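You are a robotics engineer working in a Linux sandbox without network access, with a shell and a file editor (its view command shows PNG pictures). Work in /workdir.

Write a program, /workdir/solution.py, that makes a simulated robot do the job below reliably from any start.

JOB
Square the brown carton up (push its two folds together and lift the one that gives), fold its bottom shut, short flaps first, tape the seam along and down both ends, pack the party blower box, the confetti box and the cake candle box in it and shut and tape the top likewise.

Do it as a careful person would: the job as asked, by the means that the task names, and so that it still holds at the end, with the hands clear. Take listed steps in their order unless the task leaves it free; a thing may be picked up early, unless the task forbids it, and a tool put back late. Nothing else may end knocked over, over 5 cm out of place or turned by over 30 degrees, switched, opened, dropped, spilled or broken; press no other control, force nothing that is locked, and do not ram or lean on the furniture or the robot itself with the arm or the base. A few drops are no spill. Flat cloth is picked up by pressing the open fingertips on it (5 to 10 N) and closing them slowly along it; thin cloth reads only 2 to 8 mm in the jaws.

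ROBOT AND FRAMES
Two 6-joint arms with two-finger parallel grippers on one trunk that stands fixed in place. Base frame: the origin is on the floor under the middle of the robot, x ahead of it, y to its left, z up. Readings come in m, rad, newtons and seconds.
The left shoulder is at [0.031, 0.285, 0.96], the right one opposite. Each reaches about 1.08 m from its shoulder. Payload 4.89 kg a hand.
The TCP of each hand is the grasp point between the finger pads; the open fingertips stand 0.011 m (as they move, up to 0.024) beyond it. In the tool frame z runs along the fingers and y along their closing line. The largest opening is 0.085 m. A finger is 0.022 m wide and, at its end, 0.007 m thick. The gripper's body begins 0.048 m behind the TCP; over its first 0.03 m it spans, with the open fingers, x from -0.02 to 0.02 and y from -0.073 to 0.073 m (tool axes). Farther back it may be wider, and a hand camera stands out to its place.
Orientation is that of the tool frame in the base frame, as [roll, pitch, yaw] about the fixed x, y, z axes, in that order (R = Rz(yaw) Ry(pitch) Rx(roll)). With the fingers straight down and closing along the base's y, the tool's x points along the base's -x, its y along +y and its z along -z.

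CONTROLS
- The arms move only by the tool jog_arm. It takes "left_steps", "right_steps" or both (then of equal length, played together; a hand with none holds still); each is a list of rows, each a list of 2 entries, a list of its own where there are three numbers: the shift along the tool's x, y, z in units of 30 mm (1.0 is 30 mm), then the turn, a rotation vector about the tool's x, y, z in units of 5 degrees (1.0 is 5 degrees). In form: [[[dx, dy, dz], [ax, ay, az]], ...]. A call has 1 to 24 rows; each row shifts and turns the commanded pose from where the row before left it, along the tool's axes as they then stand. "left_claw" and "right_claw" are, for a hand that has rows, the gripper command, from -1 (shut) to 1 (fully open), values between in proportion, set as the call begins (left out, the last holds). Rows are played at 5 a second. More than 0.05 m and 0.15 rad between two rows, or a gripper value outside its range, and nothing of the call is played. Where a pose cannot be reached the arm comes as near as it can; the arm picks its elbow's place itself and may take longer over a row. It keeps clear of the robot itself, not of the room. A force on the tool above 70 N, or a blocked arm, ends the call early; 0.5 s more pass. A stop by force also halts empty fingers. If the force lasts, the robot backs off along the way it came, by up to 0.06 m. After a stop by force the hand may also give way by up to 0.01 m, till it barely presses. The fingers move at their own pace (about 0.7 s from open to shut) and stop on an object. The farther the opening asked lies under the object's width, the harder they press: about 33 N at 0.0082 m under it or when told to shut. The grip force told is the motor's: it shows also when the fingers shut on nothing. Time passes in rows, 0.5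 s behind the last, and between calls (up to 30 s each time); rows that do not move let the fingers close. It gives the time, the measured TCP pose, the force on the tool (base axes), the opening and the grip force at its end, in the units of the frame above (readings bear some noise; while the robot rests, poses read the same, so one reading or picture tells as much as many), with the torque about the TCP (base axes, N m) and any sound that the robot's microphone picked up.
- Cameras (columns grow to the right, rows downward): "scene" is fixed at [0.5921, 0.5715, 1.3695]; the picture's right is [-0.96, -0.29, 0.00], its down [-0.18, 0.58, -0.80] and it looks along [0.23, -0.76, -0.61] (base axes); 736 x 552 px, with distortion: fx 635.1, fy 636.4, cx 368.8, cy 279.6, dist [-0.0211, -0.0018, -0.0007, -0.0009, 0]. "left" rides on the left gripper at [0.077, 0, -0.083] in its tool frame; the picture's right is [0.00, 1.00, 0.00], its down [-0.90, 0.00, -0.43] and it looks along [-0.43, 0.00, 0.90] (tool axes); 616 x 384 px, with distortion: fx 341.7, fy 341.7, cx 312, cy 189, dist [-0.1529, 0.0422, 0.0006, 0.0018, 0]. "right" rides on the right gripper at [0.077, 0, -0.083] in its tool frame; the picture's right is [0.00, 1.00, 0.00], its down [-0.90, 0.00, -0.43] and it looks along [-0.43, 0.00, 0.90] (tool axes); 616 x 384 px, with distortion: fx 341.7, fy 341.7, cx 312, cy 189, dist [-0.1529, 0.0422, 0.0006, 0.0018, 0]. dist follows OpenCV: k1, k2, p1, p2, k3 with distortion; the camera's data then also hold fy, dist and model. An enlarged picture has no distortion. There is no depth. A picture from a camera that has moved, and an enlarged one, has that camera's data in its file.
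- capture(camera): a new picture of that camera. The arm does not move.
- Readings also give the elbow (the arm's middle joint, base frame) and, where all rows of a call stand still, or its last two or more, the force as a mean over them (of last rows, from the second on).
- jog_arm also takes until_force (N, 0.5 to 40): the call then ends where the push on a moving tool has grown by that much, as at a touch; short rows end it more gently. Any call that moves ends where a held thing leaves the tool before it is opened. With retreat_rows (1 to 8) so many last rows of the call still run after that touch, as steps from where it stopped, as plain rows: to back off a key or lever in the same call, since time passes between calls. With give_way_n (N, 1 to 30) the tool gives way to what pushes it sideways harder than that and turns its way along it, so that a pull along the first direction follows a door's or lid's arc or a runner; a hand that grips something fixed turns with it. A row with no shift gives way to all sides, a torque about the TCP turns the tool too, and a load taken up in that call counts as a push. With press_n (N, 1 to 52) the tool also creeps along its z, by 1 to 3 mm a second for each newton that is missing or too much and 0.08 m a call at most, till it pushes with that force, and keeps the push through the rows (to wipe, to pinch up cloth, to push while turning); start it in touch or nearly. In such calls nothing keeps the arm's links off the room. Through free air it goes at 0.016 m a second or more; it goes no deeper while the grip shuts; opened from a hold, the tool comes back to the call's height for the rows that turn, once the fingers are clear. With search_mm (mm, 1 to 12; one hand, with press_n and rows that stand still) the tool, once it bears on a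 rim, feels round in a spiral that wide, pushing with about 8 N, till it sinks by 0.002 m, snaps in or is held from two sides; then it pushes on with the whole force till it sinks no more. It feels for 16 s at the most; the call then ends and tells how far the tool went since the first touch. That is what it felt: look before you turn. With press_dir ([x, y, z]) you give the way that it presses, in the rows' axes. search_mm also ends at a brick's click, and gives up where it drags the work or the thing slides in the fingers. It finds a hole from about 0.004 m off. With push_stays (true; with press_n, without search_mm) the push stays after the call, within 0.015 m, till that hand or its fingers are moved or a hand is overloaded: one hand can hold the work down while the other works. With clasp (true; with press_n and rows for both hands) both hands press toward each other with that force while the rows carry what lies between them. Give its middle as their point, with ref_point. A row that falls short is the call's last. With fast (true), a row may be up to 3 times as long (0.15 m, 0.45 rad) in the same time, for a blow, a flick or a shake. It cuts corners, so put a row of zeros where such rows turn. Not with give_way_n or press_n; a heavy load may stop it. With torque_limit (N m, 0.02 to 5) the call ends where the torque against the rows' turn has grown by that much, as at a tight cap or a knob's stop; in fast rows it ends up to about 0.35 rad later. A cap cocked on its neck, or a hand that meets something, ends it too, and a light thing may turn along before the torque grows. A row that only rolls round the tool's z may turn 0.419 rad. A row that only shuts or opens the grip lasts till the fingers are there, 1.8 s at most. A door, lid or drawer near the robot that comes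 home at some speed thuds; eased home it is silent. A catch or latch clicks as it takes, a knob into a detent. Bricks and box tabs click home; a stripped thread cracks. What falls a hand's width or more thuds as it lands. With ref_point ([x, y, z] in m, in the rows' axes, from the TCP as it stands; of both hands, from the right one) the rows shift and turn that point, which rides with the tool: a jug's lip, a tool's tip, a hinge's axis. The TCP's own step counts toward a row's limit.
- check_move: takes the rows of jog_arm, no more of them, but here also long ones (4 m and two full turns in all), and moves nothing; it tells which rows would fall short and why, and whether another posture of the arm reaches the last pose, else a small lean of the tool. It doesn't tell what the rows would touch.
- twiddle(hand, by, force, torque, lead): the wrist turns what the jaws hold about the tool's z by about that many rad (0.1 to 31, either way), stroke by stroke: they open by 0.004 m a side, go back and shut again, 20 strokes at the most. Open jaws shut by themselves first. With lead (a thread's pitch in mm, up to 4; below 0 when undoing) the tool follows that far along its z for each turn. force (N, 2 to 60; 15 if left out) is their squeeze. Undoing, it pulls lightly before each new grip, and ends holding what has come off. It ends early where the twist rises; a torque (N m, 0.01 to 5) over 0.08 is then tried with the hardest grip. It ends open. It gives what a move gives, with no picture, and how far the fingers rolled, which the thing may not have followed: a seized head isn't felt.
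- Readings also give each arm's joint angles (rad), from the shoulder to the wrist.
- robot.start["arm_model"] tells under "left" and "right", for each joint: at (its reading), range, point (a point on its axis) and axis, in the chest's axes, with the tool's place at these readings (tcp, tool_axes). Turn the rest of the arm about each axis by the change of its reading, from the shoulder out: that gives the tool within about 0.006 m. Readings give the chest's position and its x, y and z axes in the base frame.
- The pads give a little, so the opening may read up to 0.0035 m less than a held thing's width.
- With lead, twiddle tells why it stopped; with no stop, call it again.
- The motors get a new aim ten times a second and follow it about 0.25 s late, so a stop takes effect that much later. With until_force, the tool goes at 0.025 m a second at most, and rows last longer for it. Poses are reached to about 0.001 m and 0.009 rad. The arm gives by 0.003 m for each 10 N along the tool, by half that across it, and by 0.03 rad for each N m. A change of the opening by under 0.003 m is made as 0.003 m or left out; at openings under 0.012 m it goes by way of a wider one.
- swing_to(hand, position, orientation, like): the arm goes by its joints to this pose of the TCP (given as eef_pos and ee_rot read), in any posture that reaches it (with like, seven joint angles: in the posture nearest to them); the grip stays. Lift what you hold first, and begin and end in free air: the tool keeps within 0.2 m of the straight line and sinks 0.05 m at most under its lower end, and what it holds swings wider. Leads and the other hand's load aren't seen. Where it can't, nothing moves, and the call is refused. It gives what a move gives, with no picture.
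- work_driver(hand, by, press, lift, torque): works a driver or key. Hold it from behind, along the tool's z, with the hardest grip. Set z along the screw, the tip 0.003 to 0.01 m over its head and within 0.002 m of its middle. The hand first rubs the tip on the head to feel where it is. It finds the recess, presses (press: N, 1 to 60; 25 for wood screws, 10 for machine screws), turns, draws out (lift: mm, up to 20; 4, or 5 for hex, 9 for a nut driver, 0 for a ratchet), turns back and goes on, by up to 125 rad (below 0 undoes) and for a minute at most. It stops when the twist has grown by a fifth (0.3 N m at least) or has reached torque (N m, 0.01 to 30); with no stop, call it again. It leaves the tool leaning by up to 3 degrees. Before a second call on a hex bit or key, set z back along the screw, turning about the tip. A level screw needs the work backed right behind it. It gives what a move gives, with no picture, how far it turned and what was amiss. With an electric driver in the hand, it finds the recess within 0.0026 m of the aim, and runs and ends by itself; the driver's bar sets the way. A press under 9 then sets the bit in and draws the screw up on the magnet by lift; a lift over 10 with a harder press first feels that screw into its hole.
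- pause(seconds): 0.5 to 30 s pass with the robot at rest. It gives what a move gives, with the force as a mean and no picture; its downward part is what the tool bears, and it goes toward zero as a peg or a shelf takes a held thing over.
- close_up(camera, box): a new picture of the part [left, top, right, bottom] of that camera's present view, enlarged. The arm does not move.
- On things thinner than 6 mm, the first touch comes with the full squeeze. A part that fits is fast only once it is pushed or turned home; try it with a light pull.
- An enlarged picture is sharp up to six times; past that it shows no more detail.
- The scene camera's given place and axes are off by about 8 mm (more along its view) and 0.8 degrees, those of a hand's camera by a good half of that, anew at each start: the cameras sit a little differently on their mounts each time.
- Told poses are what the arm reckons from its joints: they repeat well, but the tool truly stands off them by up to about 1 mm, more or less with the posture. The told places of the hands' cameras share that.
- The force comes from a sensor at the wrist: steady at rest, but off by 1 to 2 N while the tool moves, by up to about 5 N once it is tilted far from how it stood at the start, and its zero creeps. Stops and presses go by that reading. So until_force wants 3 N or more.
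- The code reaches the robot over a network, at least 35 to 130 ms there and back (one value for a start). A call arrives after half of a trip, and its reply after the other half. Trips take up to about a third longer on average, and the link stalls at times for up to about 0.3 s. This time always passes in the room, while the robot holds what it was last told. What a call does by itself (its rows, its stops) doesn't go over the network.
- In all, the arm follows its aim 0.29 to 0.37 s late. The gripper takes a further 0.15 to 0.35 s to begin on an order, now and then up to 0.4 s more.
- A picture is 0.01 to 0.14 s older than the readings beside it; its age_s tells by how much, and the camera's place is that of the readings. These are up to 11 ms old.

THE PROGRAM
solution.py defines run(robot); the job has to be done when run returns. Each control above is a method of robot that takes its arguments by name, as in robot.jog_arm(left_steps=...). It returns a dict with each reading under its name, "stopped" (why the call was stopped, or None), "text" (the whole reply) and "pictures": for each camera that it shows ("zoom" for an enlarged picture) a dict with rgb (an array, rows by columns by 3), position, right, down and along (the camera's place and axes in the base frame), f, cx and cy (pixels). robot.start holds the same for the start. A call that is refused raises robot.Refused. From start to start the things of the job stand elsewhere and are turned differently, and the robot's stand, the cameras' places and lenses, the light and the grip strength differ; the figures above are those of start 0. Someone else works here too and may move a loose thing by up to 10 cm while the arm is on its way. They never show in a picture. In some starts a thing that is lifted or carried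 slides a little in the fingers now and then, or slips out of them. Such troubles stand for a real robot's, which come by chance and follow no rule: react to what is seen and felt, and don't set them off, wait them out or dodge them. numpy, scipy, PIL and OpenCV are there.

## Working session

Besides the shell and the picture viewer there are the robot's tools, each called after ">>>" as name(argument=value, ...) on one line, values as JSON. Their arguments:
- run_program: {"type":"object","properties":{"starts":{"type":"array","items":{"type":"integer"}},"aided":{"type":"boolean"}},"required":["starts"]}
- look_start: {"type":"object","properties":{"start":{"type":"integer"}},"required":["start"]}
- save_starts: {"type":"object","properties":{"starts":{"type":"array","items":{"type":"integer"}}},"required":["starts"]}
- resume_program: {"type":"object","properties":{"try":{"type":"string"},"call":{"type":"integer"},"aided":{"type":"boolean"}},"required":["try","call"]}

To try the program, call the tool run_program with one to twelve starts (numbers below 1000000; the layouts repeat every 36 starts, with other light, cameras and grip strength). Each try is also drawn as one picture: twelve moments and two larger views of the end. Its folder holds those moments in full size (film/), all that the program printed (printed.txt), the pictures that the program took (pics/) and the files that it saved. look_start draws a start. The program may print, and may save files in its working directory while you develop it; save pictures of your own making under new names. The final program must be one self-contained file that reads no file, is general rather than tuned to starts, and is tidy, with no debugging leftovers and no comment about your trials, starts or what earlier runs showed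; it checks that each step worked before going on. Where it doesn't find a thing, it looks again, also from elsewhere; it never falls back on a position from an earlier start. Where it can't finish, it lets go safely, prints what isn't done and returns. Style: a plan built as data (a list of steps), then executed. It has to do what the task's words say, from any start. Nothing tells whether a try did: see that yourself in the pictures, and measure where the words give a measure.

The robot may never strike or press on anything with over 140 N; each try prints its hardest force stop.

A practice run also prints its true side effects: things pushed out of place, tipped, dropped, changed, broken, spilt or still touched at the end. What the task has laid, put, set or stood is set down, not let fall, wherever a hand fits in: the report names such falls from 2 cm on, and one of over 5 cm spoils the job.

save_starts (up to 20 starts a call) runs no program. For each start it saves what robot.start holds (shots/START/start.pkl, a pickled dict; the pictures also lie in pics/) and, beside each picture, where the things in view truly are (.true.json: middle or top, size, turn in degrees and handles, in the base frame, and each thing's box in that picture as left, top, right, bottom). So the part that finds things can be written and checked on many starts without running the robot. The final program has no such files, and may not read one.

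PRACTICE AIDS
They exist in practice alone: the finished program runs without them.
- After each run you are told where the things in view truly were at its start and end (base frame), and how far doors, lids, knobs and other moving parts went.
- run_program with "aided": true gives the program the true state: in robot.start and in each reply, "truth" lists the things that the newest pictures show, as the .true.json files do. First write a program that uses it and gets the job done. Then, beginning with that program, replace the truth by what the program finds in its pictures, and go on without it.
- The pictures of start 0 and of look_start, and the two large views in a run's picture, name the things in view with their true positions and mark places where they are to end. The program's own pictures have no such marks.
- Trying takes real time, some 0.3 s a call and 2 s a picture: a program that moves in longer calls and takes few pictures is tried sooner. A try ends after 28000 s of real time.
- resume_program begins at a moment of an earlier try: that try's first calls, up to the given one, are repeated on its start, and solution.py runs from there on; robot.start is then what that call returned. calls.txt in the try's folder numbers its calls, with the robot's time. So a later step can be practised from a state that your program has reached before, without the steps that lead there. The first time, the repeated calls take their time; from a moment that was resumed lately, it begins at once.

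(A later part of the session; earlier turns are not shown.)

```bash
cd /workdir; cat src/d_job.py src/f_main.py dev/aid.py dev/build.py dev/resume.py
```

```text
# ---------------------------------------------------------------- looking

CAMERA = pose_of((0.077, 0, -0.083), np.column_stack([(0, 1, 0), unit((-0.903, 0, -0.43)), unit((-0.43, 0, 0.903))]))
SURVEY = [("left", (0.80, 0.17), 180, 72), ("left", (0.80, 0.05), 115, 58), ("left", (0.80, 0.10), -125, 62),
          ("right", (0.78, -0.48), 180, 72), ("right", (0.80, -0.10), -150, 66), ("right", (0.78, -0.28), -105, 56),
          ("right", (0.78, -0.33), 125, 62)]


def view_pose(target, azimuth, elevation, distance):
    """The tool pose whose camera sees the target from there, clear of the fingers."""
    out = np.array([cos(azimuth), sin(azimuth), 0])
    along = -out * cos(elevation - 8) - UP * sin(elevation - 8)
    right = np.cross(out, UP)
    eye = np.asarray(target) + distance * (out * cos(elevation) + UP * sin(elevation))
    return pose_of(eye, np.column_stack([right, np.cross(along, right), along])) @ inverse(CAMERA)


class Job:
    """What the steps share: the arms, the cameras and what is known of the things."""

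    def __init__(self, robot):
        self.robot, self.world = robot, World()
        self.arms = Arms(robot, self.world.obstacles)
        self.gun_grip = None
        self.packed = []

    def picture(self, camera):
        return self.robot.capture(camera=camera)["pictures"][camera]

    def look(self, hand, target, azimuth, elevation, distance):
        """Takes a picture of the target from there, or from as near there as the arm gets."""
        offsets = sorted(product((0, 15, -15, 30, -30, 50, -50), (0, 10, -10, 20), (0, 0.06)), key=lambda o: abs(o[0]) + 1.5 * abs(o[1]) + 300 * o[2])
        for round_, up, away in offsets:
            pose = view_pose(target, azimuth + round_, min(88, elevation + up), distance + away)
            if self.arms.fits(hand, pose, 0.03):
                self.arms.travel(hand, pose, grip=0.085)
                return self.picture(hand)
        raise Trouble("there is no place to look from")

    def survey_pictures(self):
        pictures = []
        for hand, (x, y), azimuth, elevation in SURVEY:
            self.arms.retire(*(other for other in HANDS if other != hand))
            pictures.append(self.look(hand, (x, y, TABLE), azimuth, elevation, 0.48))
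        return pictures

    def carton_pictures(self, guess, keep_left):
        self.world.carton = guess
        if not keep_left:
            self.arms.retire("left")
        views = ((-175, 60), (-110, 55)) if guess.lying else ((guess.heading - 125, 52), (guess.heading + 170, 62))
        return [self.look("right", guess.block.pose[:3, 3], azimuth, elevation, 0.44) for azimuth, elevation in views]

    def gun_pictures(self):
        gun = self.world.gun
        return [self.look("right", apply(gun, (-0.13, 0.04, 0)), 180, 72, 0.38)]

    def box_pictures(self, hand, name):
        return [self.picture(hand)]


# ---------------------------------------------------------------- the plan

Step = namedtuple("Step", "name act")

PLAN = [
    Step("find the things", lambda job: job.survey()),
    Step("lay the flat carton ready", lay_ready),
    Step("square the carton up", square_up),
    Step("stand it up, bottom on top", stand_up),
    Step("make it stay square", true_up),
    Step("fold the bottom's short flaps", fold_short_flaps),
    Step("fold the bottom's long flaps", fold_long_flaps),
    Step("tape the bottom", tape_seam),
    Step("tip the carton on its side", tip_over),
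    Step("stand it on its bottom", stand_up),
    Step("spread the long flaps", spread_long_flaps),
    *(Step("pack the " + name, lambda job, name=name: pack(job, name)) for name in BOXES),
    Step("fold the top's short flaps", fold_short_flaps),
    Step("fold the top's long flaps", fold_long_flaps),
    Step("tape the top", tape_seam),
    Step("take the hands away", lambda job: job.arms.retire(*HANDS)),
]


def run(robot):
    job = Job(robot)
    for number, step in enumerate(PLAN):
        try:
            job.note(step.name)
            step.act(job)
        except Trouble as trouble:
            print(f"Could not {step.name}: {trouble}. Not done: " + "; ".join(rest.name for rest in PLAN[number:]))
            return


# ================================================================ dev only: truth-based perception and logging
import builtins, pickle
np.set_printoptions(precision=4, suppress=True, linewidth=200)
_log = open('log.txt', 'w')
def print(*a):
    _log.write(' '.join(str(x) for x in a) + '\n'); _log.flush()

def true_carton(T, guess):
    """Carton state from the truth's walls and hinges."""
    end = 'top' if guess.sealed else 'bottom'
    names = ('back', 'left', 'front', 'right') if guess.sealed else ('front', 'left', 'back', 'right')
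    corner = guess.corner
    for w in ('left', 'right', 'back'):
        t = T.get('brown carton %s wall' % w)
        if t:
            corner = 180 - t['now'] if (w == 'back') != guess.sealed else t['now']; break
    flaps = tuple(T.get('brown carton %s %s flap' % (n, end), {}).get('now', g) for n, g in zip(names, guess.flaps))
    c = replace(guess, corner=corner, flaps=flaps)
    mids = [(-c.half_depth, c.skew), (0, LONG / 2), (c.half_depth, -c.skew), (0, -LONG / 2)]
    A, B = [], []
    for k, n in enumerate(names):
        t = T.get('brown carton' if n == 'front' else 'brown carton %s wall' % n)
        if t: A.append((*mids[k], 0)); B.append(t['centre'])
        for e in ('top', 'bottom'):
            t = T.get('brown carton %s %s flap' % (n, e))
            if t: A.append((*mids[k], (0.051 - 0.004 * (k % 2)) * (1 if e == end else -1))); B.append(t['pivot'])
    if len(A) < 3: print('  !! carton not in truth'); return guess
    r = least_squares(lambda p: (apply(replace(c, x=p[0], y=p[1], heading=p[2]).body, A) - B).ravel(), [c.x, c.y, c.heading])
    e = r.fun.reshape(-1, 3)
    if np.abs(e).max() > 0.005: print('  !! truth residual max', np.abs(e).max(0), 'mean', e.mean(0), 'tilt', T.get('brown carton', {}).get('tilt'))
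    return replace(c, x=r.x[0], y=r.x[1], heading=r.x[2])

def show(c): return '(%.4f %.4f) h%.1f c%.0f f%s' % (c.x, c.y, c.heading, c.corner, ' '.join('%.0f' % f for f in c.flaps))
def true_gun(t): return flat_pose(*t['centre'][:2], t['yaw'], TABLE + GUN_HEIGHT) @ shift(0.1415, -0.05)
def true_pose(t): return flat_pose(*t['centre'][:2], t['yaw'], t['centre'][2])

RESUME = None
class Counted:
    def __init__(s, robot):
        s.robot = robot; s.Refused = robot.Refused; s.start = robot.start; s.calls = 0
        if RESUME: s.calls = RESUME['calls']; s.start = dict(s.pause(seconds=0.5), pictures={})
    def __getattr__(s, name):
        def call(**k):
            s.calls += 1
            return getattr(s.robot, name)(**k)
        return call
KEEP = ('gun_grip', 'packed')
class Job(Job):
    def __init__(s, robot):
        super().__init__(Counted(robot)); s.T = {}; s.n = 0; s.step = ''
        if RESUME:
            import base64
            d = pickle.loads(base64.b64decode(RESUME['state'])); d['world']['carton'] = Carton(**d['world']['carton'])
            vars(s.world).update(d['world']); vars(s).update(d['job']); del PLAN[:[p.name for p in PLAN].index(RESUME['step'])]
    def checkpoint(s):
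        w = dict(vars(s.world), carton=s.world.carton and vars(s.world.carton))
        pickle.dump(dict(calls=s.robot.calls, step=s.step, world=w, job={k: getattr(s, k) for k in KEEP + ('n',) if hasattr(s, k)}), open('state%03d.pkl' % s.robot.calls, 'wb'))
    def picture(s, camera):
        r = s.robot.capture(camera=camera)
        s.T.update({t['name']: t for t in r.get('truth', [])})
        pic = r['pictures'][camera]; pic['camera'] = camera
        return pic
    def keep(s, kind, pics, **more):
        s.n += 1
        pics = [dict(p, rgb=cv2.imencode('.png', p['rgb'])[1]) for p in pics]
        plain = {k: (vars(v) if isinstance(v, Carton) else v) for k, v in more.items()}
        pickle.dump(dict(kind=kind, step=s.step, pics=pics, truth=dict(s.T), arms={k: v for k, v in s.arms.reading.items() if k.startswith(HANDS)}, **plain), open('look%02d.pkl' % s.n, 'wb'))
    def note(s, text):
        if ' ' in text: s.step = text; s.checkpoint()
        r = s.arms.reading
        print('#' if ' ' in text else '   ', text, 't=%.0f call %d' % (r['time'], s.robot.calls), *([] if ' ' in text else ['FL', s.arms.force('left'), 'FR', s.arms.force('right'), r['left_grip_width'], r['right_grip_width']]))
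    def survey(s):
        s.T = {}; pics = s.survey_pictures(); w = s.world; T = s.T
        c = T['brown carton']; f = flat_pose(*c['centre'][:2], c['yaw'] + 90) @ shift(y=-SHORT / 2)
        w.carton = true_carton(T, Carton(f[0, 3], f[1, 3], heading_of(f)))
        w.gun = true_gun(T['red tape gun']); w.board = true_pose(T['order board'])
        w.boxes = {n: true_pose(T[n]) for n in BOXES}
        key = min(LAYOUTS, key=lambda k: np.abs(np.array(LAYOUTS[k]['blower']) - T['party blower box']['centre'][:2]).sum() + abs(wrap(LAYOUTS[k]['yaw'] - T['party blower box']['yaw'])) / 100)
        w.edge = LAYOUTS[key]['edge']; print('  layout', key, show(w.carton))
        s.keep('survey', pics, state=w.carton)
    def see_carton(s, guess, keep_left=False):
        s.T = {}; pics = s.carton_pictures(guess, keep_left)
        s.world.carton = true_carton(s.T, guess)
        print('  carton', show(s.world.carton), ' off guess %.1f %.1f mm %.1f deg' % (*(1000 * apply(inverse(guess.frame), s.world.carton.frame[:3, 3])[:2]), s.world.carton.heading - guess.heading))
        if s.packed: print('   packed', [(np.round(1000 * apply(inverse(s.world.carton.frame), s.T[n]['centre'])), round(wrap(s.T[n]['yaw'] - s.world.carton.heading, 180)), s.T[n]['tilt']) for n in s.packed if n in s.T])
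        s.keep('carton', pics, guess=guess, state=s.world.carton)
    def see_gun(s):
        s.T = {}; pics = s.gun_pictures()
        s.world.gun = true_gun(s.T['red tape gun']); s.keep('gun', pics)
    def see_box(s, hand, name):
        s.T = {}; pics = s.box_pictures(hand, name); guess = s.world.boxes[name]
        t = s.T[name]; t = dict(t, yaw=heading_of(guess) + wrap(t['yaw'] - heading_of(guess), 180))
        s.world.boxes[name] = true_pose(t); print('  box', hand, name, t['centre'], t['yaw'], t['tilt'], 'off', apart(guess, s.world.boxes[name])); s.keep('box', pics, name=name, guess=guess)
_take = Arms.take
def _t(s, hand, *a):
    try: _take(s, hand, *a)
    finally: print('   take', a[-1], s.opening(hand), s.reading[hand + '_gripper_force'], s.force(hand))
Arms.take = _t
"""build.py [aid] [extra.py ...]: joins src/ into solution.py"""
import sys,glob,json
sys.path.insert(0,'/workdir/dev')
def source(aid=False,extra=()):
    parts=sorted(glob.glob('/workdir/src/[a-z]_*.py')); text=''.join(open(p).read() for p in parts)
    if aid:
        from layouts import things
        E=json.load(open('/workdir/dev/edges.json'))
        L={s:dict(edge=E[str(s)],blower=things(s)['party blower box']['centre'][:2],yaw=things(s)['party blower box']['yaw']) for s in range(36)}
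        text+='\nLAYOUTS=%r\n'%L+open('/workdir/dev/aid.py').read()
    for e in extra: text+='\n'+open(e).read()
    return text
if __name__=='__main__':
    a=sys.argv[1:]; t=source('aid' in a,[x for x in a if x!='aid']); compile(t,'solution.py','exec'); open('/workdir/solution.py','w').write(t); print(t.count('\n'),'lines')
"""resume.py RUN CALL [extra]: builds a solution.py that goes on from that checkpoint"""
import sys,glob,pickle,base64
sys.path.insert(0,'/workdir/dev')
from build import source
d=glob.glob('/workdir/runs/%03d_*'%int(sys.argv[1]))[0]; raw=open(d+'/state%03d.pkl'%int(sys.argv[2]),'rb').read(); st=pickle.loads(raw)
t=source(True,sys.argv[3:])+'\nRESUME=%r\n'%dict(calls=st['calls'],step=st['step'],state=base64.b64encode(raw).decode())
compile(t,'s','exec'); open('/workdir/solution.py','w').write(t); print(d.split('/')[-1],st['calls'],st['step'])
```

```bash
cd /workdir; cat src/e_steps.py
```

```text
# ---------------------------------------------------------------- opening the carton

WORK_HEADING = 50.0
PINCH_DEPTH = 0.012
TIP_HEADING, TIP_LEAN, TIP_PITCH = 30.0, 30.0, 50.0


def sides(poses):
    """Turns a list of {hand: pose} into {hand: list of poses}."""
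    return {hand: [pair[hand] for pair in poses] for hand in poses[0]}


def best_place(job, carton, places, room):
    """Of (x, y, heading, cost), the cheapest place that leaves this room beside the other things."""
    def cost(place):
        block = carton.at(flat_pose(*place[:3])).block
        gaps = [min(gap_between(block, thing) for thing in things) for things in (job.world.left_things(), job.world.right_things())]
        return place[3] + sum(200 * max(0.0, want - gap) ** 2 / want for want, gap in zip(room, gaps))
    return flat_pose(*min(places, key=cost)[:3])


def lay_ready(job):
    """Slides the flat carton to where both hands can get at its folds."""
    arms, world = job.arms, job.world
    for _ in range(5):
        carton = world.carton
        x = max(0.78, world.edge + 0.115)
        places = [(x, y, 0.0, abs(y + 0.25)) for y in np.arange(-0.4, -0.15, 0.01)]
        goal = best_place(job, carton, places, (0.05, 0.04))
        far, angle = apart(carton.frame, goal)
        if far < 0.015 and angle < 4:
            return

        def tips(frame, height):
            return {"left": aim(apply(frame, (-0.07, 0.14, height)), (0.3, -0.3, -1), (-1, 0, 0), fingertip(0) + 0.004),
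                    "right": aim(apply(frame, (-0.02, -0.14, height)), (0, 0, -1), (-1, 0, 0), fingertip(0))}
        for hand, pose in tips(carton.frame, 0.07).items():
            arms.travel(hand, pose, grip=0)
        arms.follow(**tips(carton.frame, 0.02))
        arms.push(11, 0.03, left=-UP, right=-UP)
        sunk = {hand: arms.aimed[hand][2, 3] - pose[2, 3] for hand, pose in tips(carton.frame, 0).items()}
        way = [tips(blend(carton.frame, goal, share), 0) for share in np.linspace(0, 1, 7)[1:]]
        arms.follow(step=0.012, rest=1, **{hand: [shift(z=sunk[hand]) @ pose for pose in poses] for hand, poses in sides(way).items()})
        arms.nudge(left=0.07 * UP, right=0.07 * UP)
        job.see_carton(carton.at(goal))
    raise Trouble("the flat carton does not come to lie ready")


def square_up(job):
    """Pushes the two folds together and lifts the one that gives till the walls stand square."""
    arms, carton = job.arms, job.world.carton
    frame, opening = carton.frame, 0.05
    across = frame[:3, 1]
    fold = LONG / 2 + carton.skew + 0.011

    def finger(way, y, z, lean=0.0):
        return frame @ aim((0, y, z + 0.003 + 0.011 * sin(lean)), (0, -way * sin(lean), -cos(lean)), (0, way, 0), fingertip(opening))
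    for hand, way in zip(HANDS, (1, -1)):
        arms.travel(hand, finger(way, way * (fold + 0.012), 0.1), grip=opening)
    arms.follow(step=0.02, rest=1, left=finger(1, fold + 0.012, 0), right=finger(-1, -fold - 0.012, 0))
    arms.push(7, 0.03, left=-across, right=across)
    left, right = (apply(inverse(frame), arms.pose(hand)[:3, 3])[1] for hand in HANDS)

    def folds(corner, squeeze):
        closed = SHORT * (1 - cos(corner))
        advance = min(closed, 0.08)
        return {"left": finger(1, left - advance - squeeze, 0, np.clip((corner - 35) / 2, 0, 20)),
                "right": finger(-1, right + closed - advance + squeeze, SHORT * (sin(corner) - sin(carton.corner)))}
    arms.follow(step=0.008, **folds(carton.corner, 0.0145))
    rise = [(4, 0.0145), (7, 0.01), (11, 0.0065), (18, 0.0035), (30, 0.001)] + [(corner, 0) for corner in range(40, 91, 10)]
    arms.follow(step=0.008, swing=3.5, **sides([folds(*stage) for stage in rise if stage[0] > carton.corner]))
    back = [folds(corner, 0)["right"] for corner in range(80, 39, -10)]
    arms.follow(step=0.015, right=back + [shift(*-0.025 * across) @ back[-1], shift(*-0.035 * across + 0.08 * UP) @ back[-1]])
    arms.nudge(left=0.02 * across + 0.01 * UP)
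    arms.nudge(left=0.05 * across + 0.16 * UP)
    floor = left - 0.011 - 0.08 - LONG / 2
    job.see_carton(carton.at(frame @ shift(y=floor - SHORT / 2 * cos(42)), corner=42.0))
    if job.world.carton.corner < 25:
        raise Trouble("the carton has not opened")


def pinch_pose(carton, lean=0.0, back=0.0):
    """The hand on the middle of the back wall's flap, leaning outward."""
    point = (carton.half_depth, -carton.skew, WALL / 2 + FLAP - PINCH_DEPTH + back)
    return carton.body @ aim(point, (-sin(lean), 0, -cos(lean)), (0, -1, 0))


def pinch(job, pose, free):
    """Takes the flap with the right hand, coming from a free pose."""
    arms = job.arms
    arms.travel("right", free, grip=0.055)
    arms.follow(step=0.02, right=pose)
    job.world.held.add("carton")
    arms.take("right", 0, 0.0015, 0.014, "the flap")


def let_go_of_flap(job):
    job.arms.release("right", 0.05)
    job.arms.nudge(right=0.07 * UP)
    job.world.held.discard("carton")


def work_place(job):
    """Where the standing carton is in reach of both hands, clear of the other things and of a hand that takes a box."""
    world = job.world
    standing = replace(world.carton, corner=90.0, lying=False, flaps=(0.0,) * 4)
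    x, places = max(0.7, world.edge + 0.1), []
    for y in np.arange(-0.32, -0.17, 0.01):
        spread = standing.at(flat_pose(x, y, WORK_HEADING), flaps=(-36.0, 0.0, -36.0, 0.0)).plates()
        rooms = [max(room_for_hand(grip, spread) for grip in box_grips(name, box)[:2]) for name, box in world.boxes.items()]
        places.append((x, y, WORK_HEADING, abs(y + 0.2) + 5 * standing.sealed * max(0.0, 0.025 - min(rooms))))
    return best_place(job, standing, places, (0.035, 0.03))


def stand_up(job):
    """Takes the lying carton by its roof's flap and stands it at the work place with that flap on top."""
    arms, lying = job.arms, job.world.carton
    lean = 16 if lying.sealed else 22
    start = shift(z=0.004) @ pinch_pose(lying, lean)
    pinch(job, start, shift(*-0.06 * lying.frame[:3, 0]) @ start)
    goal = lying.at(work_place(job), lying=False)
    hand, half = inverse(lying.block.pose) @ pinch_pose(lying), lying.block.half

    def hanging(frame, pitch):
        """The hand's pose where the carton, tipped up by that much, hangs just clear of the things on the table."""
        return frame @ shift(z=half[0] * cos(pitch) + half[2] * sin(pitch) + 0.03) @ turn(y=pitch - 90) @ hand
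    midway = blend(lying.frame, replace(goal, heading=lying.heading).frame, 0.7)
    way = [hanging(blend(lying.frame, midway, share), lean + (90 - lean) * share) for share in np.linspace(0, 1, 9)]
    arms.follow(step=0.02, swing=4.5, right=way + [hanging(goal.frame, 90)])
    arms.follow(right=shift(z=0.01) @ pinch_pose(goal))
    arms.follow(step=0.003, until=4, right=shift(z=-0.003) @ pinch_pose(goal))
    let_go_of_flap(job)
    job.see_carton(goal)


def fork_pose(carton, back=0.0):
    """The left hand's open fingers astride the corner between the front wall and the left wall."""
    half = carton.corner / 2
    inward = np.array([sin(half), -cos(half), 0])
    depth = (0.015 * cos(half) - CARD / 2) / sin(half) - back
    point = np.array([-carton.half_depth, LONG / 2 + carton.skew, 0.02]) + depth * inward
    return carton.body @ aim(point, inward * sin(58) - UP * cos(58), -inward, fingertip(0.03) - 0.007)


def true_up(job):
    """Shears the standing carton past square so that it springs back to square."""
    arms, farthest = job.arms, 130.0
    for _ in range(4):
        carton = job.world.carton
        if carton.corner > 85:
            return
        pinch(job, pinch_pose(carton), pinch_pose(carton, back=0.07))
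        arms.travel("left", fork_pose(carton, 0.07), grip=0.03)
        arms.follow(step=0.015, left=fork_pose(carton))

        def stages(start, end):
            return sides([{"left": fork_pose(replace(carton, corner=corner)), "right": pinch_pose(replace(carton, corner=corner), back=0.002)}
                          for corner in np.linspace(start, end, 12)])
        arms.follow(step=0.012, rest=2, **stages(carton.corner, farthest))
        arms.follow(step=0.015, **stages(farthest, 90))
        arms.follow(left=fork_pose(replace(carton, corner=90.0), 0.08))
        let_go_of_flap(job)
        job.see_carton(replace(carton, corner=90.0))
        farthest = min(150.0, farthest + 1.3 * (90 - job.world.carton.corner))
    raise Trouble("the carton does not stay square")


# ---------------------------------------------------------------- folding the flaps

def flap_pose(carton, wall, fold, radius, lean, sway=0.0, face=1):
    """The shut fingertips on the outer (face 1) or inner (face -1) side of a flap that is folded so far."""
    out = np.array([(-1, 0, 0), (0, 1, 0), (1, 0, 0), (0, -1, 0)][wall], float)
    hinge = out * SHORT / 2 + UP * carton.rim if wall in (FRONT, BACK) else out * LONG / 2 + UP * (carton.rim - 0.004)
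    normal = face * (out * cos(fold) + UP * sin(fold))
    along = -UP - out * sin(lean) / cos(lean) - np.cross(UP, out) * sin(sway) / cos(sway)
    bulk = 0.002 + np.abs(normal @ aim((0, 0, 0), along, out)[:3, :2]) @ (0.01, 0.006)
    return carton.frame @ aim(hinge + radius * (UP * cos(fold) - out * sin(fold)) + bulk * normal, along, out, fingertip(0))


def sweep_flaps(job, pair, folds):
    """Brings both hands down to the first fold, takes them through the others and lifts them off."""
    arms = job.arms
    for hand, pose in pair(folds[0]).items():
        arms.travel(hand, pose @ shift(z=-0.045), grip=0)
    arms.follow(step=0.02, **pair(folds[0]))
    for start, end in zip(folds, folds[1:]):
        arms.follow(step=0.015, rest=1, **sides([pair(fold) for fold in np.linspace(start, end, 2 + int(abs(end - start) / 7))]))
    arms.follow(**{hand: arms.aimed[hand] @ shift(z=-0.05) for hand in HANDS})


def long_flap_poses(carton, radius, face):
    return lambda fold: {"left": flap_pose(carton, BACK, fold, radius, 25, 30, face), "right": flap_pose(carton, FRONT, fold, radius, 25, 0, face)}


def spread_long_flaps(job):
    """Bends both long flaps outward, so that the hand and its camera fit in between."""
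    for farthest in (-65, -80):
        carton = job.world.carton
        sweep_flaps(job, long_flap_poses(carton, 0.056, -1), (max(carton.flaps[FRONT], carton.flaps[BACK]) + 22, farthest, -10))
        job.see_carton(replace(carton, flaps=(-33.0, carton.flaps[LEFT], -33.0, carton.flaps[RIGHT])))
        if max(job.world.carton.flaps[FRONT], job.world.carton.flaps[BACK]) < -22:
            return
    raise Trouble("the long flaps do not stay spread")


def fold_short_flaps(job):
    """Folds both short flaps well into the carton, so that they spring back to level."""
    for deepest in (165, 172, 172):
        carton = job.world.carton

        def pair(fold):
            return {"left": flap_pose(carton, LEFT, fold, 0.058, np.clip(165 - fold, 5, 25)),
                    "right": flap_pose(carton, RIGHT, fold, 0.058, np.interp(fold, (20, 80, 130, 160), (3, 14, 14, 5)))}
        sweep_flaps(job, pair, (min(carton.flaps[LEFT], carton.flaps[RIGHT], 60) - 22, deepest, 70))
        job.see_carton(replace(carton, flaps=(carton.flaps[FRONT], 92.0, carton.flaps[BACK], 92.0)))
        if min(job.world.carton.flaps[LEFT], job.world.carton.flaps[RIGHT]) > 83:
            return
    raise Trouble("the short flaps do not stay down")


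def fold_long_flaps(job):
    """Folds both long flaps down on the short ones; they spring half way back."""
    carton = job.world.carton
    sweep_flaps(job, long_flap_poses(carton, 0.05, 1), (min(carton.flaps[FRONT], carton.flaps[BACK]) - 24, 95, 30))
    job.see_carton(replace(carton, flaps=(45.0, carton.flaps[LEFT], 45.0, carton.flaps[RIGHT])))
    if min(job.world.carton.flaps[FRONT], job.world.carton.flaps[BACK]) < 28:
        raise Trouble("the long flaps are not folded")


# ---------------------------------------------------------------- taping

TAPE_DOWN = 0.058


def take_gun(job):
    arms, world = job.arms, job.world
    job.see_gun()

    def way(twist):
        grip = world.gun @ shift(*GUN_GRIP[:3, 3]) @ turn(z=twist) @ pose_of(axes=GUN_GRIP[:3, :3])
        return [shift(z=height) @ grip for height in (0.16, 0.08, 0.0)]
    poses = next((way(twist) for twist in sorted(range(-14, 15), key=abs) if reaches("right", way(twist))), None)
    if poses is None:
        raise Trouble("the tape gun is out of reach")
    arms.travel("right", poses[0], grip=0.06)
    arms.follow(step=0.02, right=poses[1:])
    job.gun_grip = poses[-1]
    world.held.add("gun")
    arms.load["right"] = np.column_stack([apply(inverse(GUN_GRIP), GUN_BALLS[:, :3]), GUN_BALLS[:, 3]])
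    arms.take("right", 0, 0.019, 0.028, "the tape gun's handle")
    arms.follow(step=0.02, right=poses[0])


def put_gun_back(job):
    arms = job.arms
    arms.travel("right", shift(z=0.16) @ job.gun_grip)
    arms.follow(step=0.025, right=shift(z=0.012) @ job.gun_grip)
    arms.follow(step=0.003, until=5, right=shift(z=-0.003) @ job.gun_grip)
    arms.release("right", 0.06)
    arms.nudge(right=0.12 * UP)
    job.world.held.discard("gun")


def tape_seam(job):
    """Holds the long flaps shut with the left hand and tapes up one end, along the seam and down the other end."""
    arms, carton = job.arms, job.world.carton
    frame, top, end = carton.frame, carton.rim + CARD / 2, LONG / 2 + CARD / 2
    along = frame[:3, 1]

    def astride(height, opening):
        return frame @ aim((0, 0.07, top + 0.007 + height), (0, -sin(40), -cos(40)), (0, 1, 0), fingertip(opening))

    def beside(height):
        return frame @ aim((0.06, -0.03, top + 0.006 + height), (-0.55, -0.7, -1), (1, 0, 0), fingertip(0))

    def gun(y, z, lean):
        axes = np.column_stack([(0, 0, -1), (0, -1, 0), (-1, 0, 0)])
        return frame @ pose_of((0, y, top + z), axes) @ turn(z=lean) @ GUN_GRIP

    def roller():
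        """Where the roller is aimed, along the seam and over the top."""
        return apply(inverse(frame), (arms.aimed["right"] @ inverse(GUN_GRIP))[:3, 3])[1:] - (0, top)

    arms.travel("left", astride(0.11, 0.075), grip=0.075)
    free = {"left": arms.force("left")}
    arms.follow(step=0.012, left=astride(0.03, 0.075))
    arms.follow(step=0.005, grips={"left": 0.05}, left=astride(0.002, 0.05))
    arms.push(22, 0.03, zero=free, left=-UP)
    job.see_carton(replace(carton, flaps=(90.0,) * 4), keep_left=True)
    frame = job.world.carton.frame
    take_gun(job)

    arms.travel("right", gun(-end - 0.07, 0.07, 0))
    arms.follow(step=0.02, right=[gun(-end - 0.045, -0.02, 0), gun(-end - ROLLER - 0.012, -TAPE_DOWN + 0.006, 0)], rest=1)
    arms.push(8, 0.045, give=0.002, right=along)
    arms.follow(step=0.006, right=gun(roller()[0], -0.009, 0))
    arms.follow(step=0.008, right=[gun(-end - ROLLER - 0.004, -0.009, 0), gun(-end - ROLLER, 0.018, 0), gun(-end + 0.007, 0.018, 0)], rest=1)
    arms.push(12, 0.03, right=-UP)
    pressed = roller()[1]
    arms.follow(step=0.008, right=gun(0.02, pressed, 0))

    arms.follow(left=[shift(*0.03 * along + 0.04 * UP) @ arms.aimed["left"], shift(*0.05 * frame[:3, 0]) @ beside(0.06)], grips={"left": 0})
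    arms.follow(step=0.015, left=beside(0.006), rest=1)
    arms.push(22, 0.03, left=-UP)

    arms.follow(step=0.008, right=gun(end - 0.007, pressed, 0))
    arms.follow(step=0.008, right=[gun(end - 0.007, 0.018, 0), gun(end + ROLLER + 0.006, 0.018, 65), gun(end + ROLLER + 0.008, -0.011, 65)], rest=1)
    arms.push(8, 0.04, give=0.0007, right=-along)
    wall = roller()[0]
    arms.follow(step=0.006, right=gun(wall, -TAPE_DOWN, 65))
    arms.follow(swing=4, right=gun(wall, -TAPE_DOWN, 30), rest=1)
    arms.follow(step=0.015, right=[gun(end + 0.035, -TAPE_DOWN, 55), gun(end + 0.06, 0.06, 45)])
    arms.nudge(left=0.08 * UP + 0.04 * frame[:3, 0])
    job.world.carton = replace(job.world.carton, flaps=(90.0,) * 4)
    arms.retire("left")
    put_gun_back(job)
    job.see_carton(job.world.carton)


# ---------------------------------------------------------------- turning over and packing

def tip_over(job):
    """Clasps the carton by its short walls and lays it down with the open end toward the robot."""
    arms, carton = job.arms, job.world.carton
    opening, along = 0.05, carton.frame[:3, 1]
    lying = carton.at(flat_pose(max(carton.x, 0.74), carton.y, TIP_HEADING), corner=180 - carton.corner, flaps=(0.0,) * 4, lying=True, sealed=True)

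    def fingers(way, lean, pitch, back, tip):
        point = (0, way * (LONG / 2 + CARD / 2 + 0.011 * cos(lean) + back), 0)
        return aim(point, (cos(lean) * sin(pitch), -way * sin(lean), -cos(lean) * cos(pitch)), (0, way, 0), tip)

    def clasp(share, back=0.0, height=0.0):
        """The left hand's two fingertips turn the carton; the right hand's shut ones are its pivot."""
        level = blend(carton.frame, lying.frame, share) @ shift(z=carton.middle + (lying.middle - carton.middle) * share + height)
        return {"left": level @ fingers(1, TIP_LEAN, TIP_PITCH - 90 * share, back, fingertip(opening) - 0.004),
                "right": level @ fingers(-1, 22, 30 - 30 * share, back, fingertip(0) - 0.004)}
    for hand, width in zip(HANDS, (opening, 0)):
        arms.travel(hand, clasp(0, 0.03, 0.07)[hand], grip=width)
    arms.follow(step=0.02, **sides([clasp(0, 0.03), clasp(0, 0.008)]))
    arms.push(9, 0.03, left=-along, right=along)
    squeeze = np.mean([(arms.aimed[hand] - clasp(0)[hand])[:3, 3] @ along * way for hand, way in zip(HANDS, (1, -1))])
    job.world.held.add("carton")
    way = [clasp(share, squeeze, 0.025 + 0.04 * sin(180 * share)) for share in np.linspace(0, 1, 13)]
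    arms.follow(step=0.012, swing=4, **sides(way))
    arms.follow(step=0.006, rest=1, **clasp(1, squeeze))
    arms.follow(step=0.01, **clasp(1, 0.02))
    arms.follow(**clasp(1, 0.035, 0.09))
    job.world.held.discard("carton")
    job.see_carton(lying)


def box_grips(name, box):
    """The ways to take a box across its width that leave the hand and its camera centred over it."""
    _, width, height = BOXES[name]
    return [box @ aim((end * ahead, 0, height / 2 - 0.016), (end * sin(lean), 0, -cos(lean)), (end, 0, 0), fingertip(width))
            for (lean, ahead), end in product(((0, -0.02), (11, 0.0), (21, 0.014)), (1, -1))]


def room_for_hand(grip, blocks):
    """The least gap between these blocks and an open hand that comes down to this grip."""
    hand = gripper_balls(0.08)
    points = np.vstack([apply(shift(z=height) @ grip, hand[:, :3]) for height in (0, 0.05, 0.1)])
    return min((distance_to(block, points) - np.tile(hand[:, 3], 3)).min() for block in blocks)


def best_grip(job, hand, name, box):
    """The grip on a box lying there with the most room and reach to spare, and that margin."""
    around = job.world.carton.plates() + [box_block(other, pose) for other, pose in job.world.boxes.items() if other != name]
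    best = (None, 0.0)
    for rank, grip in enumerate(box_grips(name, box)):
        way = [shift(z=0.1) @ grip, grip]
        if reaches(hand, way):
            bend = min(joints_for(hand, pose)[2] for pose in way)
            margin = min(room_for_hand(grip, around) - 0.003, 0.1 * (bend - 0.3), 0.012 - 0.0003 * rank)
            if margin > best[1]:
                best = (grip, margin)
    return best


def pick_box(job, hand, name):
    """Takes the box and lifts it. Returns its pose in the tool frame, or None where it lies out of reach."""
    arms, world = job.arms, job.world
    for _ in range(4):
        seen = world.boxes[name]
        grip, _ = best_grip(job, hand, name, seen)
        if grip is None:
            return None
        arms.travel(hand, shift(z=0.1) @ grip, grip=0.08)
        job.see_box(hand, name)
        if apart(seen, world.boxes[name])[0] < 0.02:
            break
    box, width = world.boxes[name], BOXES[name][1]
    grip = box @ inverse(seen) @ grip
    arms.follow(step=0.02, **{hand: [shift(z=0.05) @ grip, shift(z=0.025) @ grip]})
    if arms.follow(step=0.005, until=6, **{hand: grip}):
        raise Trouble(f"the fingers have come down on something beside the {name}")
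    world.held.add(name)
    arms.take(hand, width - 0.004, width - 0.0033, width + 0.004, "the " + name)
    in_hand = inverse(grip) @ box
    reach = BOXES[name][0] / 2 - 0.025
    arms.load[hand] = balls(apply(in_hand, (-reach, 0, 0.005)), apply(in_hand, (reach, 0, 0.005)), 0.027, 3)
    arms.follow(step=0.02, **{hand: shift(z=0.1) @ grip})
    return in_hand


def set_box_down(job, hand, name, in_hand, place, height):
    arms, grip = job.arms, place @ inverse(in_hand)
    arms.travel(hand, shift(z=height) @ grip)
    arms.follow(step=0.02, **{hand: shift(z=0.014) @ grip})
    arms.follow(step=0.003, until=4, **{hand: shift(z=-0.003) @ grip})
    arms.release(hand, BOXES[name][1] + 0.016)
    arms.follow(step=0.02, **{hand: shift(z=height) @ grip})
    job.world.boxes[name] = place
    job.world.held.discard(name)


def relay_place(job, name, in_hand):
    """A free place on the table or the board that both hands reach."""
    world, half = job.world, np.array(BOXES[name]) / 2
    board = Block(world.board, np.array(BOARD) / 2)
    others = [box_block(other, pose) for other, pose in world.boxes.items() if other != name]
    around = others + world.carton.plates()
    best = (0.0, None)
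    for x, y, heading in product(world.edge + np.arange(0.05, 0.3, 0.025), np.arange(-0.125, 0.2, 0.025), range(-180, 180, 30)):
        on_table = Block(flat_pose(x, y, heading, TABLE + half[2]), half)
        outline = footprint(on_table)
        on_board = np.all(np.abs(apply(inverse(world.board), outline))[:, :2] < board.half[:2])
        place = shift(z=BOARD[2] * on_board) @ on_table.pose
        grip = place @ inverse(in_hand)
        if outline[:, 0].min() < world.edge + 0.02 or not reaches("left", [shift(z=0.1) @ grip, grip]):
            continue
        gaps = [gap_between(on_table, other) - 0.015 for other in others + [board] * (not on_board)]
        margin = min(gaps + [0.1 * (joints_for("left", shift(z=0.1) @ grip)[2] - 0.3)])
        if margin > best[0] and room_for_hand(grip, around) - 0.003 > best[0]:
            margin = min(margin, room_for_hand(grip, around) - 0.003, best_grip(job, "right", name, place)[1])
            if margin > best[0]:
                best = (margin, place)
    if best[1] is None:
        raise Trouble(f"there is no place to pass the {name} on")
    return best[1]


def rake_nearer(job, name):
    """Draws a box toward the left shoulder with a fingertip on its top."""
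    arms, box = job.arms, job.world.boxes[name]
    away = unit((box[:3, 3] - apply(MIRROR["left"], SHOULDER)) * (1, 1, 0))
    over = aim(box[:3, 3] + (BOXES[name][2] / 2 + 0.015) * UP, away * sin(40) - UP * cos(40), -away, fingertip(0) + 0.004)
    arms.travel("left", over @ shift(z=-0.09), grip=0)
    arms.follow(step=0.02, rest=1, left=over)
    arms.push(4, 0.03, left=-UP)
    pull = -away * min(0.09, np.linalg.norm((box[:3, 3] - apply(MIRROR["left"], SHOULDER))[:2]) - 0.885)
    arms.nudge(step=0.008, left=pull)
    arms.nudge(left=0.08 * UP)
    job.world.boxes[name] = shift(*pull) @ box
    job.see_box("left", name)


def pack(job, name):
    """Sets a box on the stack in the middle of the carton, where the short flaps swing clear of it."""
    arms, world = job.arms, job.world
    for _ in range(5):
        if best_grip(job, "right", name, world.boxes[name])[1] > 0:
            arms.retire("left")
            in_hand = pick_box(job, "right", name)
            if in_hand is not None:
                break
        arms.retire("right")
        in_hand = pick_box(job, "left", name)
        if in_hand is None:
            rake_nearer(job, name)
        else:
            set_box_down(job, "left", name, in_hand, relay_place(job, name, in_hand), 0.1)
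    else:
        raise Trouble(f"the {name} does not come within reach")
    floor = CARD + 0.001 + sum(BOXES[packed][2] for packed in job.packed)
    place = world.carton.frame @ shift(z=floor + BOXES[name][2] / 2) @ turn(z=180 * (in_hand[0, 0] > 0))
    set_box_down(job, "right", name, in_hand, place, 0.205 - floor)
    job.packed.append(name)
    del world.boxes[name]
    job.see_carton(world.carton)
```

```bash
cd /workdir; cat dev/dry2.py; cat dev/layouts.py dev/log.sh dev/vis.py dev/x_ends.py dev/x1.py; export OMP_NUM_THREADS=1 OPENBLAS_NUM_THREADS=1; time python3 dev/dry2.py 2>&1 | cut -c1-260
```

```text
"""dry2.py [starts]: runs the plan on a kinematic stand-in and reports clearances per step"""
import sys,json,pickle,os,time
sys.path.insert(0,'/workdir/dev')
from build import source
from layouts import things,start
exec(compile(source(),'solution','exec'))
A=open('/workdir/dev/aid.py').read(); exec(A[A.index('def show'):A.index('class Job')])
EDGE=json.load(open('/workdir/dev/edges.json'))
MORE=json.load(open('/workdir/dev/more.json')) if os.path.exists('/workdir/dev/more.json') else {}
class Fake:
    class Refused(Exception): pass
    def __init__(s,S):
        st=start(S); s.cmd={h:pose_of(st[h+'_eef_pos'],Rotation.from_euler('xyz',st[h+'_ee_rot']).as_matrix()) for h in HANDS}
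        s.q={h:joints_for(h,s.cmd[h]) for h in HANDS}; s.w=dict(left=.085,right=.085); s.t=0; s.calls=0; s.pics=0; s.worst={}; s.tag=''; s.start=s.read()
    def read(s):
        d=dict(time=s.t,stopped=None,text='')
        for h in HANDS:
            q=s.q[h]; d.update({h+'_eef_pos':s.cmd[h][:3,3],h+'_ee_rot':Rotation.from_matrix(s.cmd[h][:3,:3]).as_euler('xyz'),h+'_wrist_force':[0,0,0],h+'_grip_width':s.w[h],h+'_joint angles':[q[0],q[1],0,*q[2:]]})
        return d
    def note(s,k,v):
        w=s.worst.setdefault(s.tag,{}); w[k]=min(w.get(k,9),v)
    def check(s,moved):
        X={}; W=s.job.world
        for h in HANDS:
            if h in moved:
                q=joints_for(h,s.cmd[h]); H=h[0]
                if q is None: s.note(H+'ik',-1); s.worst[s.tag][H+'ik@']=-s.calls; continue
                s.note(H+'jump',0.6-np.abs(q-s.q[h]).max()); s.q[h]=q; s.note(H+'elb',q[2])
        for h in HANDS:
            C=np.vstack([gripper_balls(s.w[h]),s.job.arms.load[h]]); X[h]=B=arm_balls(h,s.q[h],C); H=h[0]
            if h not in moved: continue
            n=len(B)-len(s.job.arms.load[h]); fingers=np.zeros(len(B),bool); fingers[n-9:n-6]=fingers[n-3:]=True
            O=W.obstacles(); D=lambda b,m=slice(None):(distance_to(b,B[m,:3])-B[m,3]).min()
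            s.note(H+'tab',D(O[0],~fingers)); s.note(H+'far',D(O[1])); s.note(H+'stand',D(O[2],slice(7,None)))
            s.note(H+'own',gap_of_balls(B[:17],B[26:]))
            for b in W.left_things(): s.note(H+'things',D(b,~fingers if 'pack' in s.tag else slice(None)))
            for b in W.right_things(): s.note(H+'gun',D(b,~fingers if 'tape' in s.tag else slice(None)))
        s.note('arms',gap_of_balls(X['left'],X['right']))
    def jog_arm(s,**k):
        rows={h:k[h+'_steps'] for h in HANDS if k.get(h+'_steps')}; s.calls+=1
        for h in rows:
            if k.get(h+'_claw') is not None: s.w[h]=0.0425*(k[h+'_claw']+1)
            if k.get(h+'_claw')==-1 and not np.abs(rows[h]).max()>1e-6: s.w[h]=0.023 if 'tape' in s.tag else 0.0035
            if 0.04<s.w[h]<0.049 and 'pack' in s.tag: s.w[h]+=0.002
        N=len(next(iter(rows.values())))
        for i in range(N):
            for h in rows:
                d,r=rows[h][i]; assert np.linalg.norm(d)*.03<=.05 and np.radians(np.linalg.norm(r)*5)<=.15
                s.cmd[h]=s.cmd[h]@shift(*np.array(d)*.03)@turn(*np.array(r)*5)
            s.t+=.2
            if i%2==0 or i==N-1: s.check(rows)
        s.t+=.7
        return s.read()
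    def capture(s,camera): s.pics+=1; return dict(pictures={camera:{}})
    LIM=dict(ik=0,jump=-0.5,elb=0.35,tab=0.008,stand=0.03,own=0.01,arms=0.025)
    def report(s):
        return ['%s: %s'%(t,', '.join(b)) for t,w in s.worst.items() for _ in [w.pop('arms') if 'tape' in t and w['arms']>0 else 0] for b in [['%s %.3f'%(k,v) for k,v in w.items() if v<s.LIM.get(k if k=='arms' else k[1:],0.006)]] if b]
def dry_push(s,newtons,within,give=0.0004,zero=None,**ways):
    s.follow(**{h:shift(*w*within*0.5)@s.aimed[h] for h,w in ways.items()})
Arms.push=dry_push
def layout(S):
    T=things(S); T.update(MORE.get(str(S),{})); return T
class Job(Job):
    picking=False
    def __init__(s,robot): super().__init__(robot); robot.job=s
    def note(s,text):
        if ' ' in text: s.robot.tag=text
    def survey(s):
        s.survey_pictures(); w=s.world; T=layout(s.robot.S); b=T['party blower box']
        c=T.get('brown carton',dict(centre=[.85,-.2],yaw=-90)); f=flat_pose(*c['centre'][:2],c['yaw']+90)@shift(y=-SHORT/2)
        w.carton=Carton(f[0,3],f[1,3],heading_of(f)); w.edge=EDGE[str(s.robot.S)]
        w.gun=true_gun(T.get('red tape gun',dict(centre=[w.edge+.21,f[1,3]-.33],yaw=0)))
        w.board=true_pose(T.get('order board',dict(centre=[*b['centre'][:2],.745],yaw=b['yaw']+2))); w.boxes={n:true_pose(T[n]) for n in BOXES}
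    def see_carton(s,guess,keep_left=False): s.carton_pictures(guess,keep_left)
    def see_gun(s): s.gun_pictures()
    def see_box(s,hand,name): s.box_pictures(hand,name)
def one(S):
    r=Fake(S); r.S=S; t=time.time(); out=[]
    globals()['print']=lambda *a:out.append(' '.join(map(str,a))[:110])
    run(r); c=r.job.world.carton
    return '%2d t=%.0f calls %d pics %d cpu %.0f C(%.2f %.2f) '%(S,r.t,r.calls,r.pics,time.time()-t,c.x,c.y)+' | '.join(r.report()+out)
if __name__=='__main__':
    from multiprocessing import Pool
    for a in sys.argv[1:]:
        if '=' in a: exec(a)
    import builtins
    with Pool(2) as P:
        for l in P.imap(one,[int(a) for a in sys.argv[1:] if '=' not in a] or range(36)): builtins.print(l,flush=True)
import json,pickle,numpy as np,cv2
def things(s):
    T={}
    for c in ['scene','left','right']:
        for t in json.load(open(f'/workdir/shots/{s}/pics/000_{c}.true.json'))['things']: T[t['name']]=t
    return T
def start(s): return pickle.load(open(f'/workdir/shots/{s}/start.pkl','rb'))
for d in $(ls -d /workdir/runs/*/ | sort | tail -${1:-1}); do echo "== $d"; cut -c1-${2:-220} $d/log.txt; done
import json,numpy as np,cv2
from PIL import Image
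def load(png):
    d=json.load(open(png[:-4]+'.json'))
    for k in('position','right','down','along'): d[k]=np.array(d[k])
    d['rgb']=np.array(Image.open(png).convert('RGB'))
    return d
def proj(pic,P):
    P=np.atleast_2d(P)-pic['position']
    x=P@pic['right']/(P@pic['along']); y=P@pic['down']/(P@pic['along'])
    if pic.get('dist') is not None:
        k1,k2,p1,p2,k3=pic['dist']; r=x*x+y*y; g=1+k1*r+k2*r*r+k3*r**3
        x,y=x*g+2*p1*x*y+p2*(r+2*x*x), y*g+p1*(r+2*y*y)+2*p2*x*y
    return np.column_stack([pic['cx']+pic['f']*x,pic['cy']+pic.get('fy',pic['f'])*y])
def rect(pic,o,u,v,ur,vr,res,grid=0.01):
    us=np.arange(ur[0],ur[1],res); vs=np.arange(vr[0],vr[1],res)
    U,V=np.meshgrid(us,vs)
    P=np.array(o)+U.reshape(-1,1)*np.array(u)+V.reshape(-1,1)*np.array(v)
    q=proj(pic,P).astype(np.float32).reshape(*U.shape,2)
    im=cv2.remap(pic['rgb'],q[...,0],q[...,1],cv2.INTER_CUBIC)
    if grid:
        ov=im.copy()
        for k in range(int(np.ceil(ur[0]/grid)),int(ur[1]/grid)+1):
            x=int(round((k*grid-ur[0])/res)); cv2.line(ov,(x,0),(x,im.shape[0]),(0,255,255) if k%5==0 else (255,255,255),1)
            if k%5==0: cv2.putText(im,'%d'%round(k*grid*1000),(x+2,12),0,0.4,(255,255,0),1);cv2.putText(ov,'%d'%round(k*grid*1000),(x+2,12),0,0.4,(255,255,0),1)
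        for k in range(int(np.ceil(vr[0]/grid)),int(vr[1]/grid)+1):
            y=int(round((k*grid-vr[0])/res)); cv2.line(ov,(0,y),(im.shape[1],y),(0,255,255) if k%5==0 else (255,255,255),1)
            if k%5==0: cv2.putText(im,'%d'%round(k*grid*1000),(2,y-2),0,0.4,(255,255,0),1);cv2.putText(ov,'%d'%round(k*grid*1000),(2,y-2),0,0.4,(255,255,0),1)
        im=cv2.addWeighted(im,0.7,ov,0.3,0)
    return im
def look_ends(job):
    c=job.world.carton; out=[]
    for hand,way in(('left',1),('right',-1)):
        job.arms.retire(*[h for h in HANDS if h!=hand])
        P=apply(c.frame,(0,way*0.113,c.rim-0.03))
        pic=job.look(hand,P,c.heading+90*way+(0 if way>0 else -35),35,0.28)
        us=np.arange(-0.09,0.09,0.0004); vs=np.arange(0.02,-0.12,-0.0004); U,V=np.meshgrid(us,vs)
        Q=apply(c.frame,np.stack([U.ravel(),np.full(U.size,way*0.1135),c.rim+0.002+V.ravel()],1))-pic['position']
        x,y=Q@pic['right']/(Q@pic['along']),Q@pic['down']/(Q@pic['along']); r=x*x+y*y; g=1+pic['dist'][0]*r+pic['dist'][1]*r*r
        im=cv2.remap(pic['rgb'],(pic['cx']+pic['f']*x*g).reshape(U.shape).astype('f4'),(pic['cy']+pic['f']*y*g).reshape(U.shape).astype('f4'),cv2.INTER_CUBIC)
        im=cv2.convertScaleAbs(im,alpha=1.6)
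        for k in range(0,11): cv2.line(im,(0,50+25*k),(14,50+25*k),(255,255,0)); cv2.putText(im,str(10*k),(16,54+25*k),0,0.35,(255,255,0))
        out.append(im)
    job.n+=1; cv2.imwrite('ends%d.png'%job.n,np.hstack(out)[...,::-1])
PLAN.insert(len(PLAN)-1,Step('look at ends',look_ends))
 0 t=718 calls 246 pics 48 cpu 3 C(0.72 -0.20) 
 1 t=780 calls 275 pics 50 cpu 6 C(0.70 -0.20) 
 2 t=754 calls 262 pics 49 cpu 5 C(0.72 -0.20) 
 3 t=778 calls 272 pics 50 cpu 7 C(0.70 -0.20) 
 4 t=759 calls 271 pics 50 cpu 5 C(0.70 -0.20) 
 5 t=832 calls 294 pics 51 cpu 6 C(0.78 -0.20) stand it up, bottom on top: relb 0.333 | make it stay square: relb 0.333 | fold the bottom's short flaps: relb 0.333
 6 t=715 calls 246 pics 48 cpu 3 C(0.70 -0.20) pack the party blower box: relb 0.346
 7 t=721 calls 249 pics 48 cpu 3 C(0.70 -0.25) square the carton up: lelb 0.226, lik -1.000, lik@ -27.000
 8 t=804 calls 281 pics 50 cpu 5 C(0.78 -0.23) stand it up, bottom on top: relb 0.333 | make it stay square: relb 0.333 | fold the bottom's short flaps: relb 0.333
 9 t=720 calls 249 pics 48 cpu 3 C(0.70 -0.25) 
10 t=743 calls 254 pics 48 cpu 3 C(0.70 -0.20) 
11 t=743 calls 254 pics 48 cpu 4 C(0.70 -0.20) 
12 t=763 calls 271 pics 50 cpu 6 C(0.70 -0.20) pack the party blower box: relb 0.330
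13 t=782 calls 277 pics 50 cpu 7 C(0.70 -0.20) square the carton up: rgun -0.012
14 t=712 calls 246 pics 48 cpu 3 C(0.70 -0.20) 
15 t=846 calls 299 pics 52 cpu 6 C(0.78 -0.20) stand it up, bottom on top: relb 0.333 | make it stay square: relb 0.333 | fold the bottom's short flaps: relb 0.333
16 t=752 calls 263 pics 49 cpu 4 C(0.70 -0.20) 
17 t=807 calls 287 pics 51 cpu 11 C(0.70 -0.20) square the carton up: rgun -0.005
18 t=727 calls 251 pics 48 cpu 3 C(0.72 -0.20) 
19 t=774 calls 275 pics 50 cpu 7 C(0.70 -0.20) 
20 t=714 calls 248 pics 48 cpu 3 C(0.70 -0.20) 
21 t=721 calls 247 pics 48 cpu 3 C(0.70 -0.20) 
22 t=747 calls 259 pics 49 cpu 5 C(0.72 -0.20) 
23 t=788 calls 274 pics 50 cpu 5 C(0.72 -0.20) 
24 t=796 calls 275 pics 50 cpu 5 C(0.70 -0.20) 
25 t=716 calls 247 pics 48 cpu 3 C(0.70 -0.22) 
26 t=767 calls 267 pics 49 cpu 5 C(0.70 -0.20) 
27 t=770 calls 266 pics 49 cpu 5 C(0.70 -0.20) 
28 t=741 calls 259 pics 49 cpu 5 C(0.70 -0.20) 
29 t=766 calls 262 pics 49 cpu 4 C(0.78 -0.20) stand it up, bottom on top: relb 0.333 | make it stay square: relb 0.333 | fold the bottom's short flaps: relb 0.333 | pack the confetti box: relb 0.277
30 t=796 calls 279 pics 50 cpu 5 C(0.72 -0.20) 
31 t=720 calls 249 pics 48 cpu 3 C(0.70 -0.23) 
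32 t=724 calls 247 pics 48 cpu 3 C(0.70 -0.23) 
33 t=815 calls 290 pics 51 cpu 10 C(0.72 -0.20) pack the cake candle box: lelb 0.344
34 t=749 calls 270 pics 50 cpu 5 C(0.72 -0.20) square the carton up: lthings -0.005, rgun -0.004
35 t=722 calls 249 pics 48 cpu 3 C(0.70 -0.24) square the carton up: lelb 0.232, lik -1.000, lik@ -27.000
real	1m28.036s
user	2m52.701s
sys	0m1.266s
```

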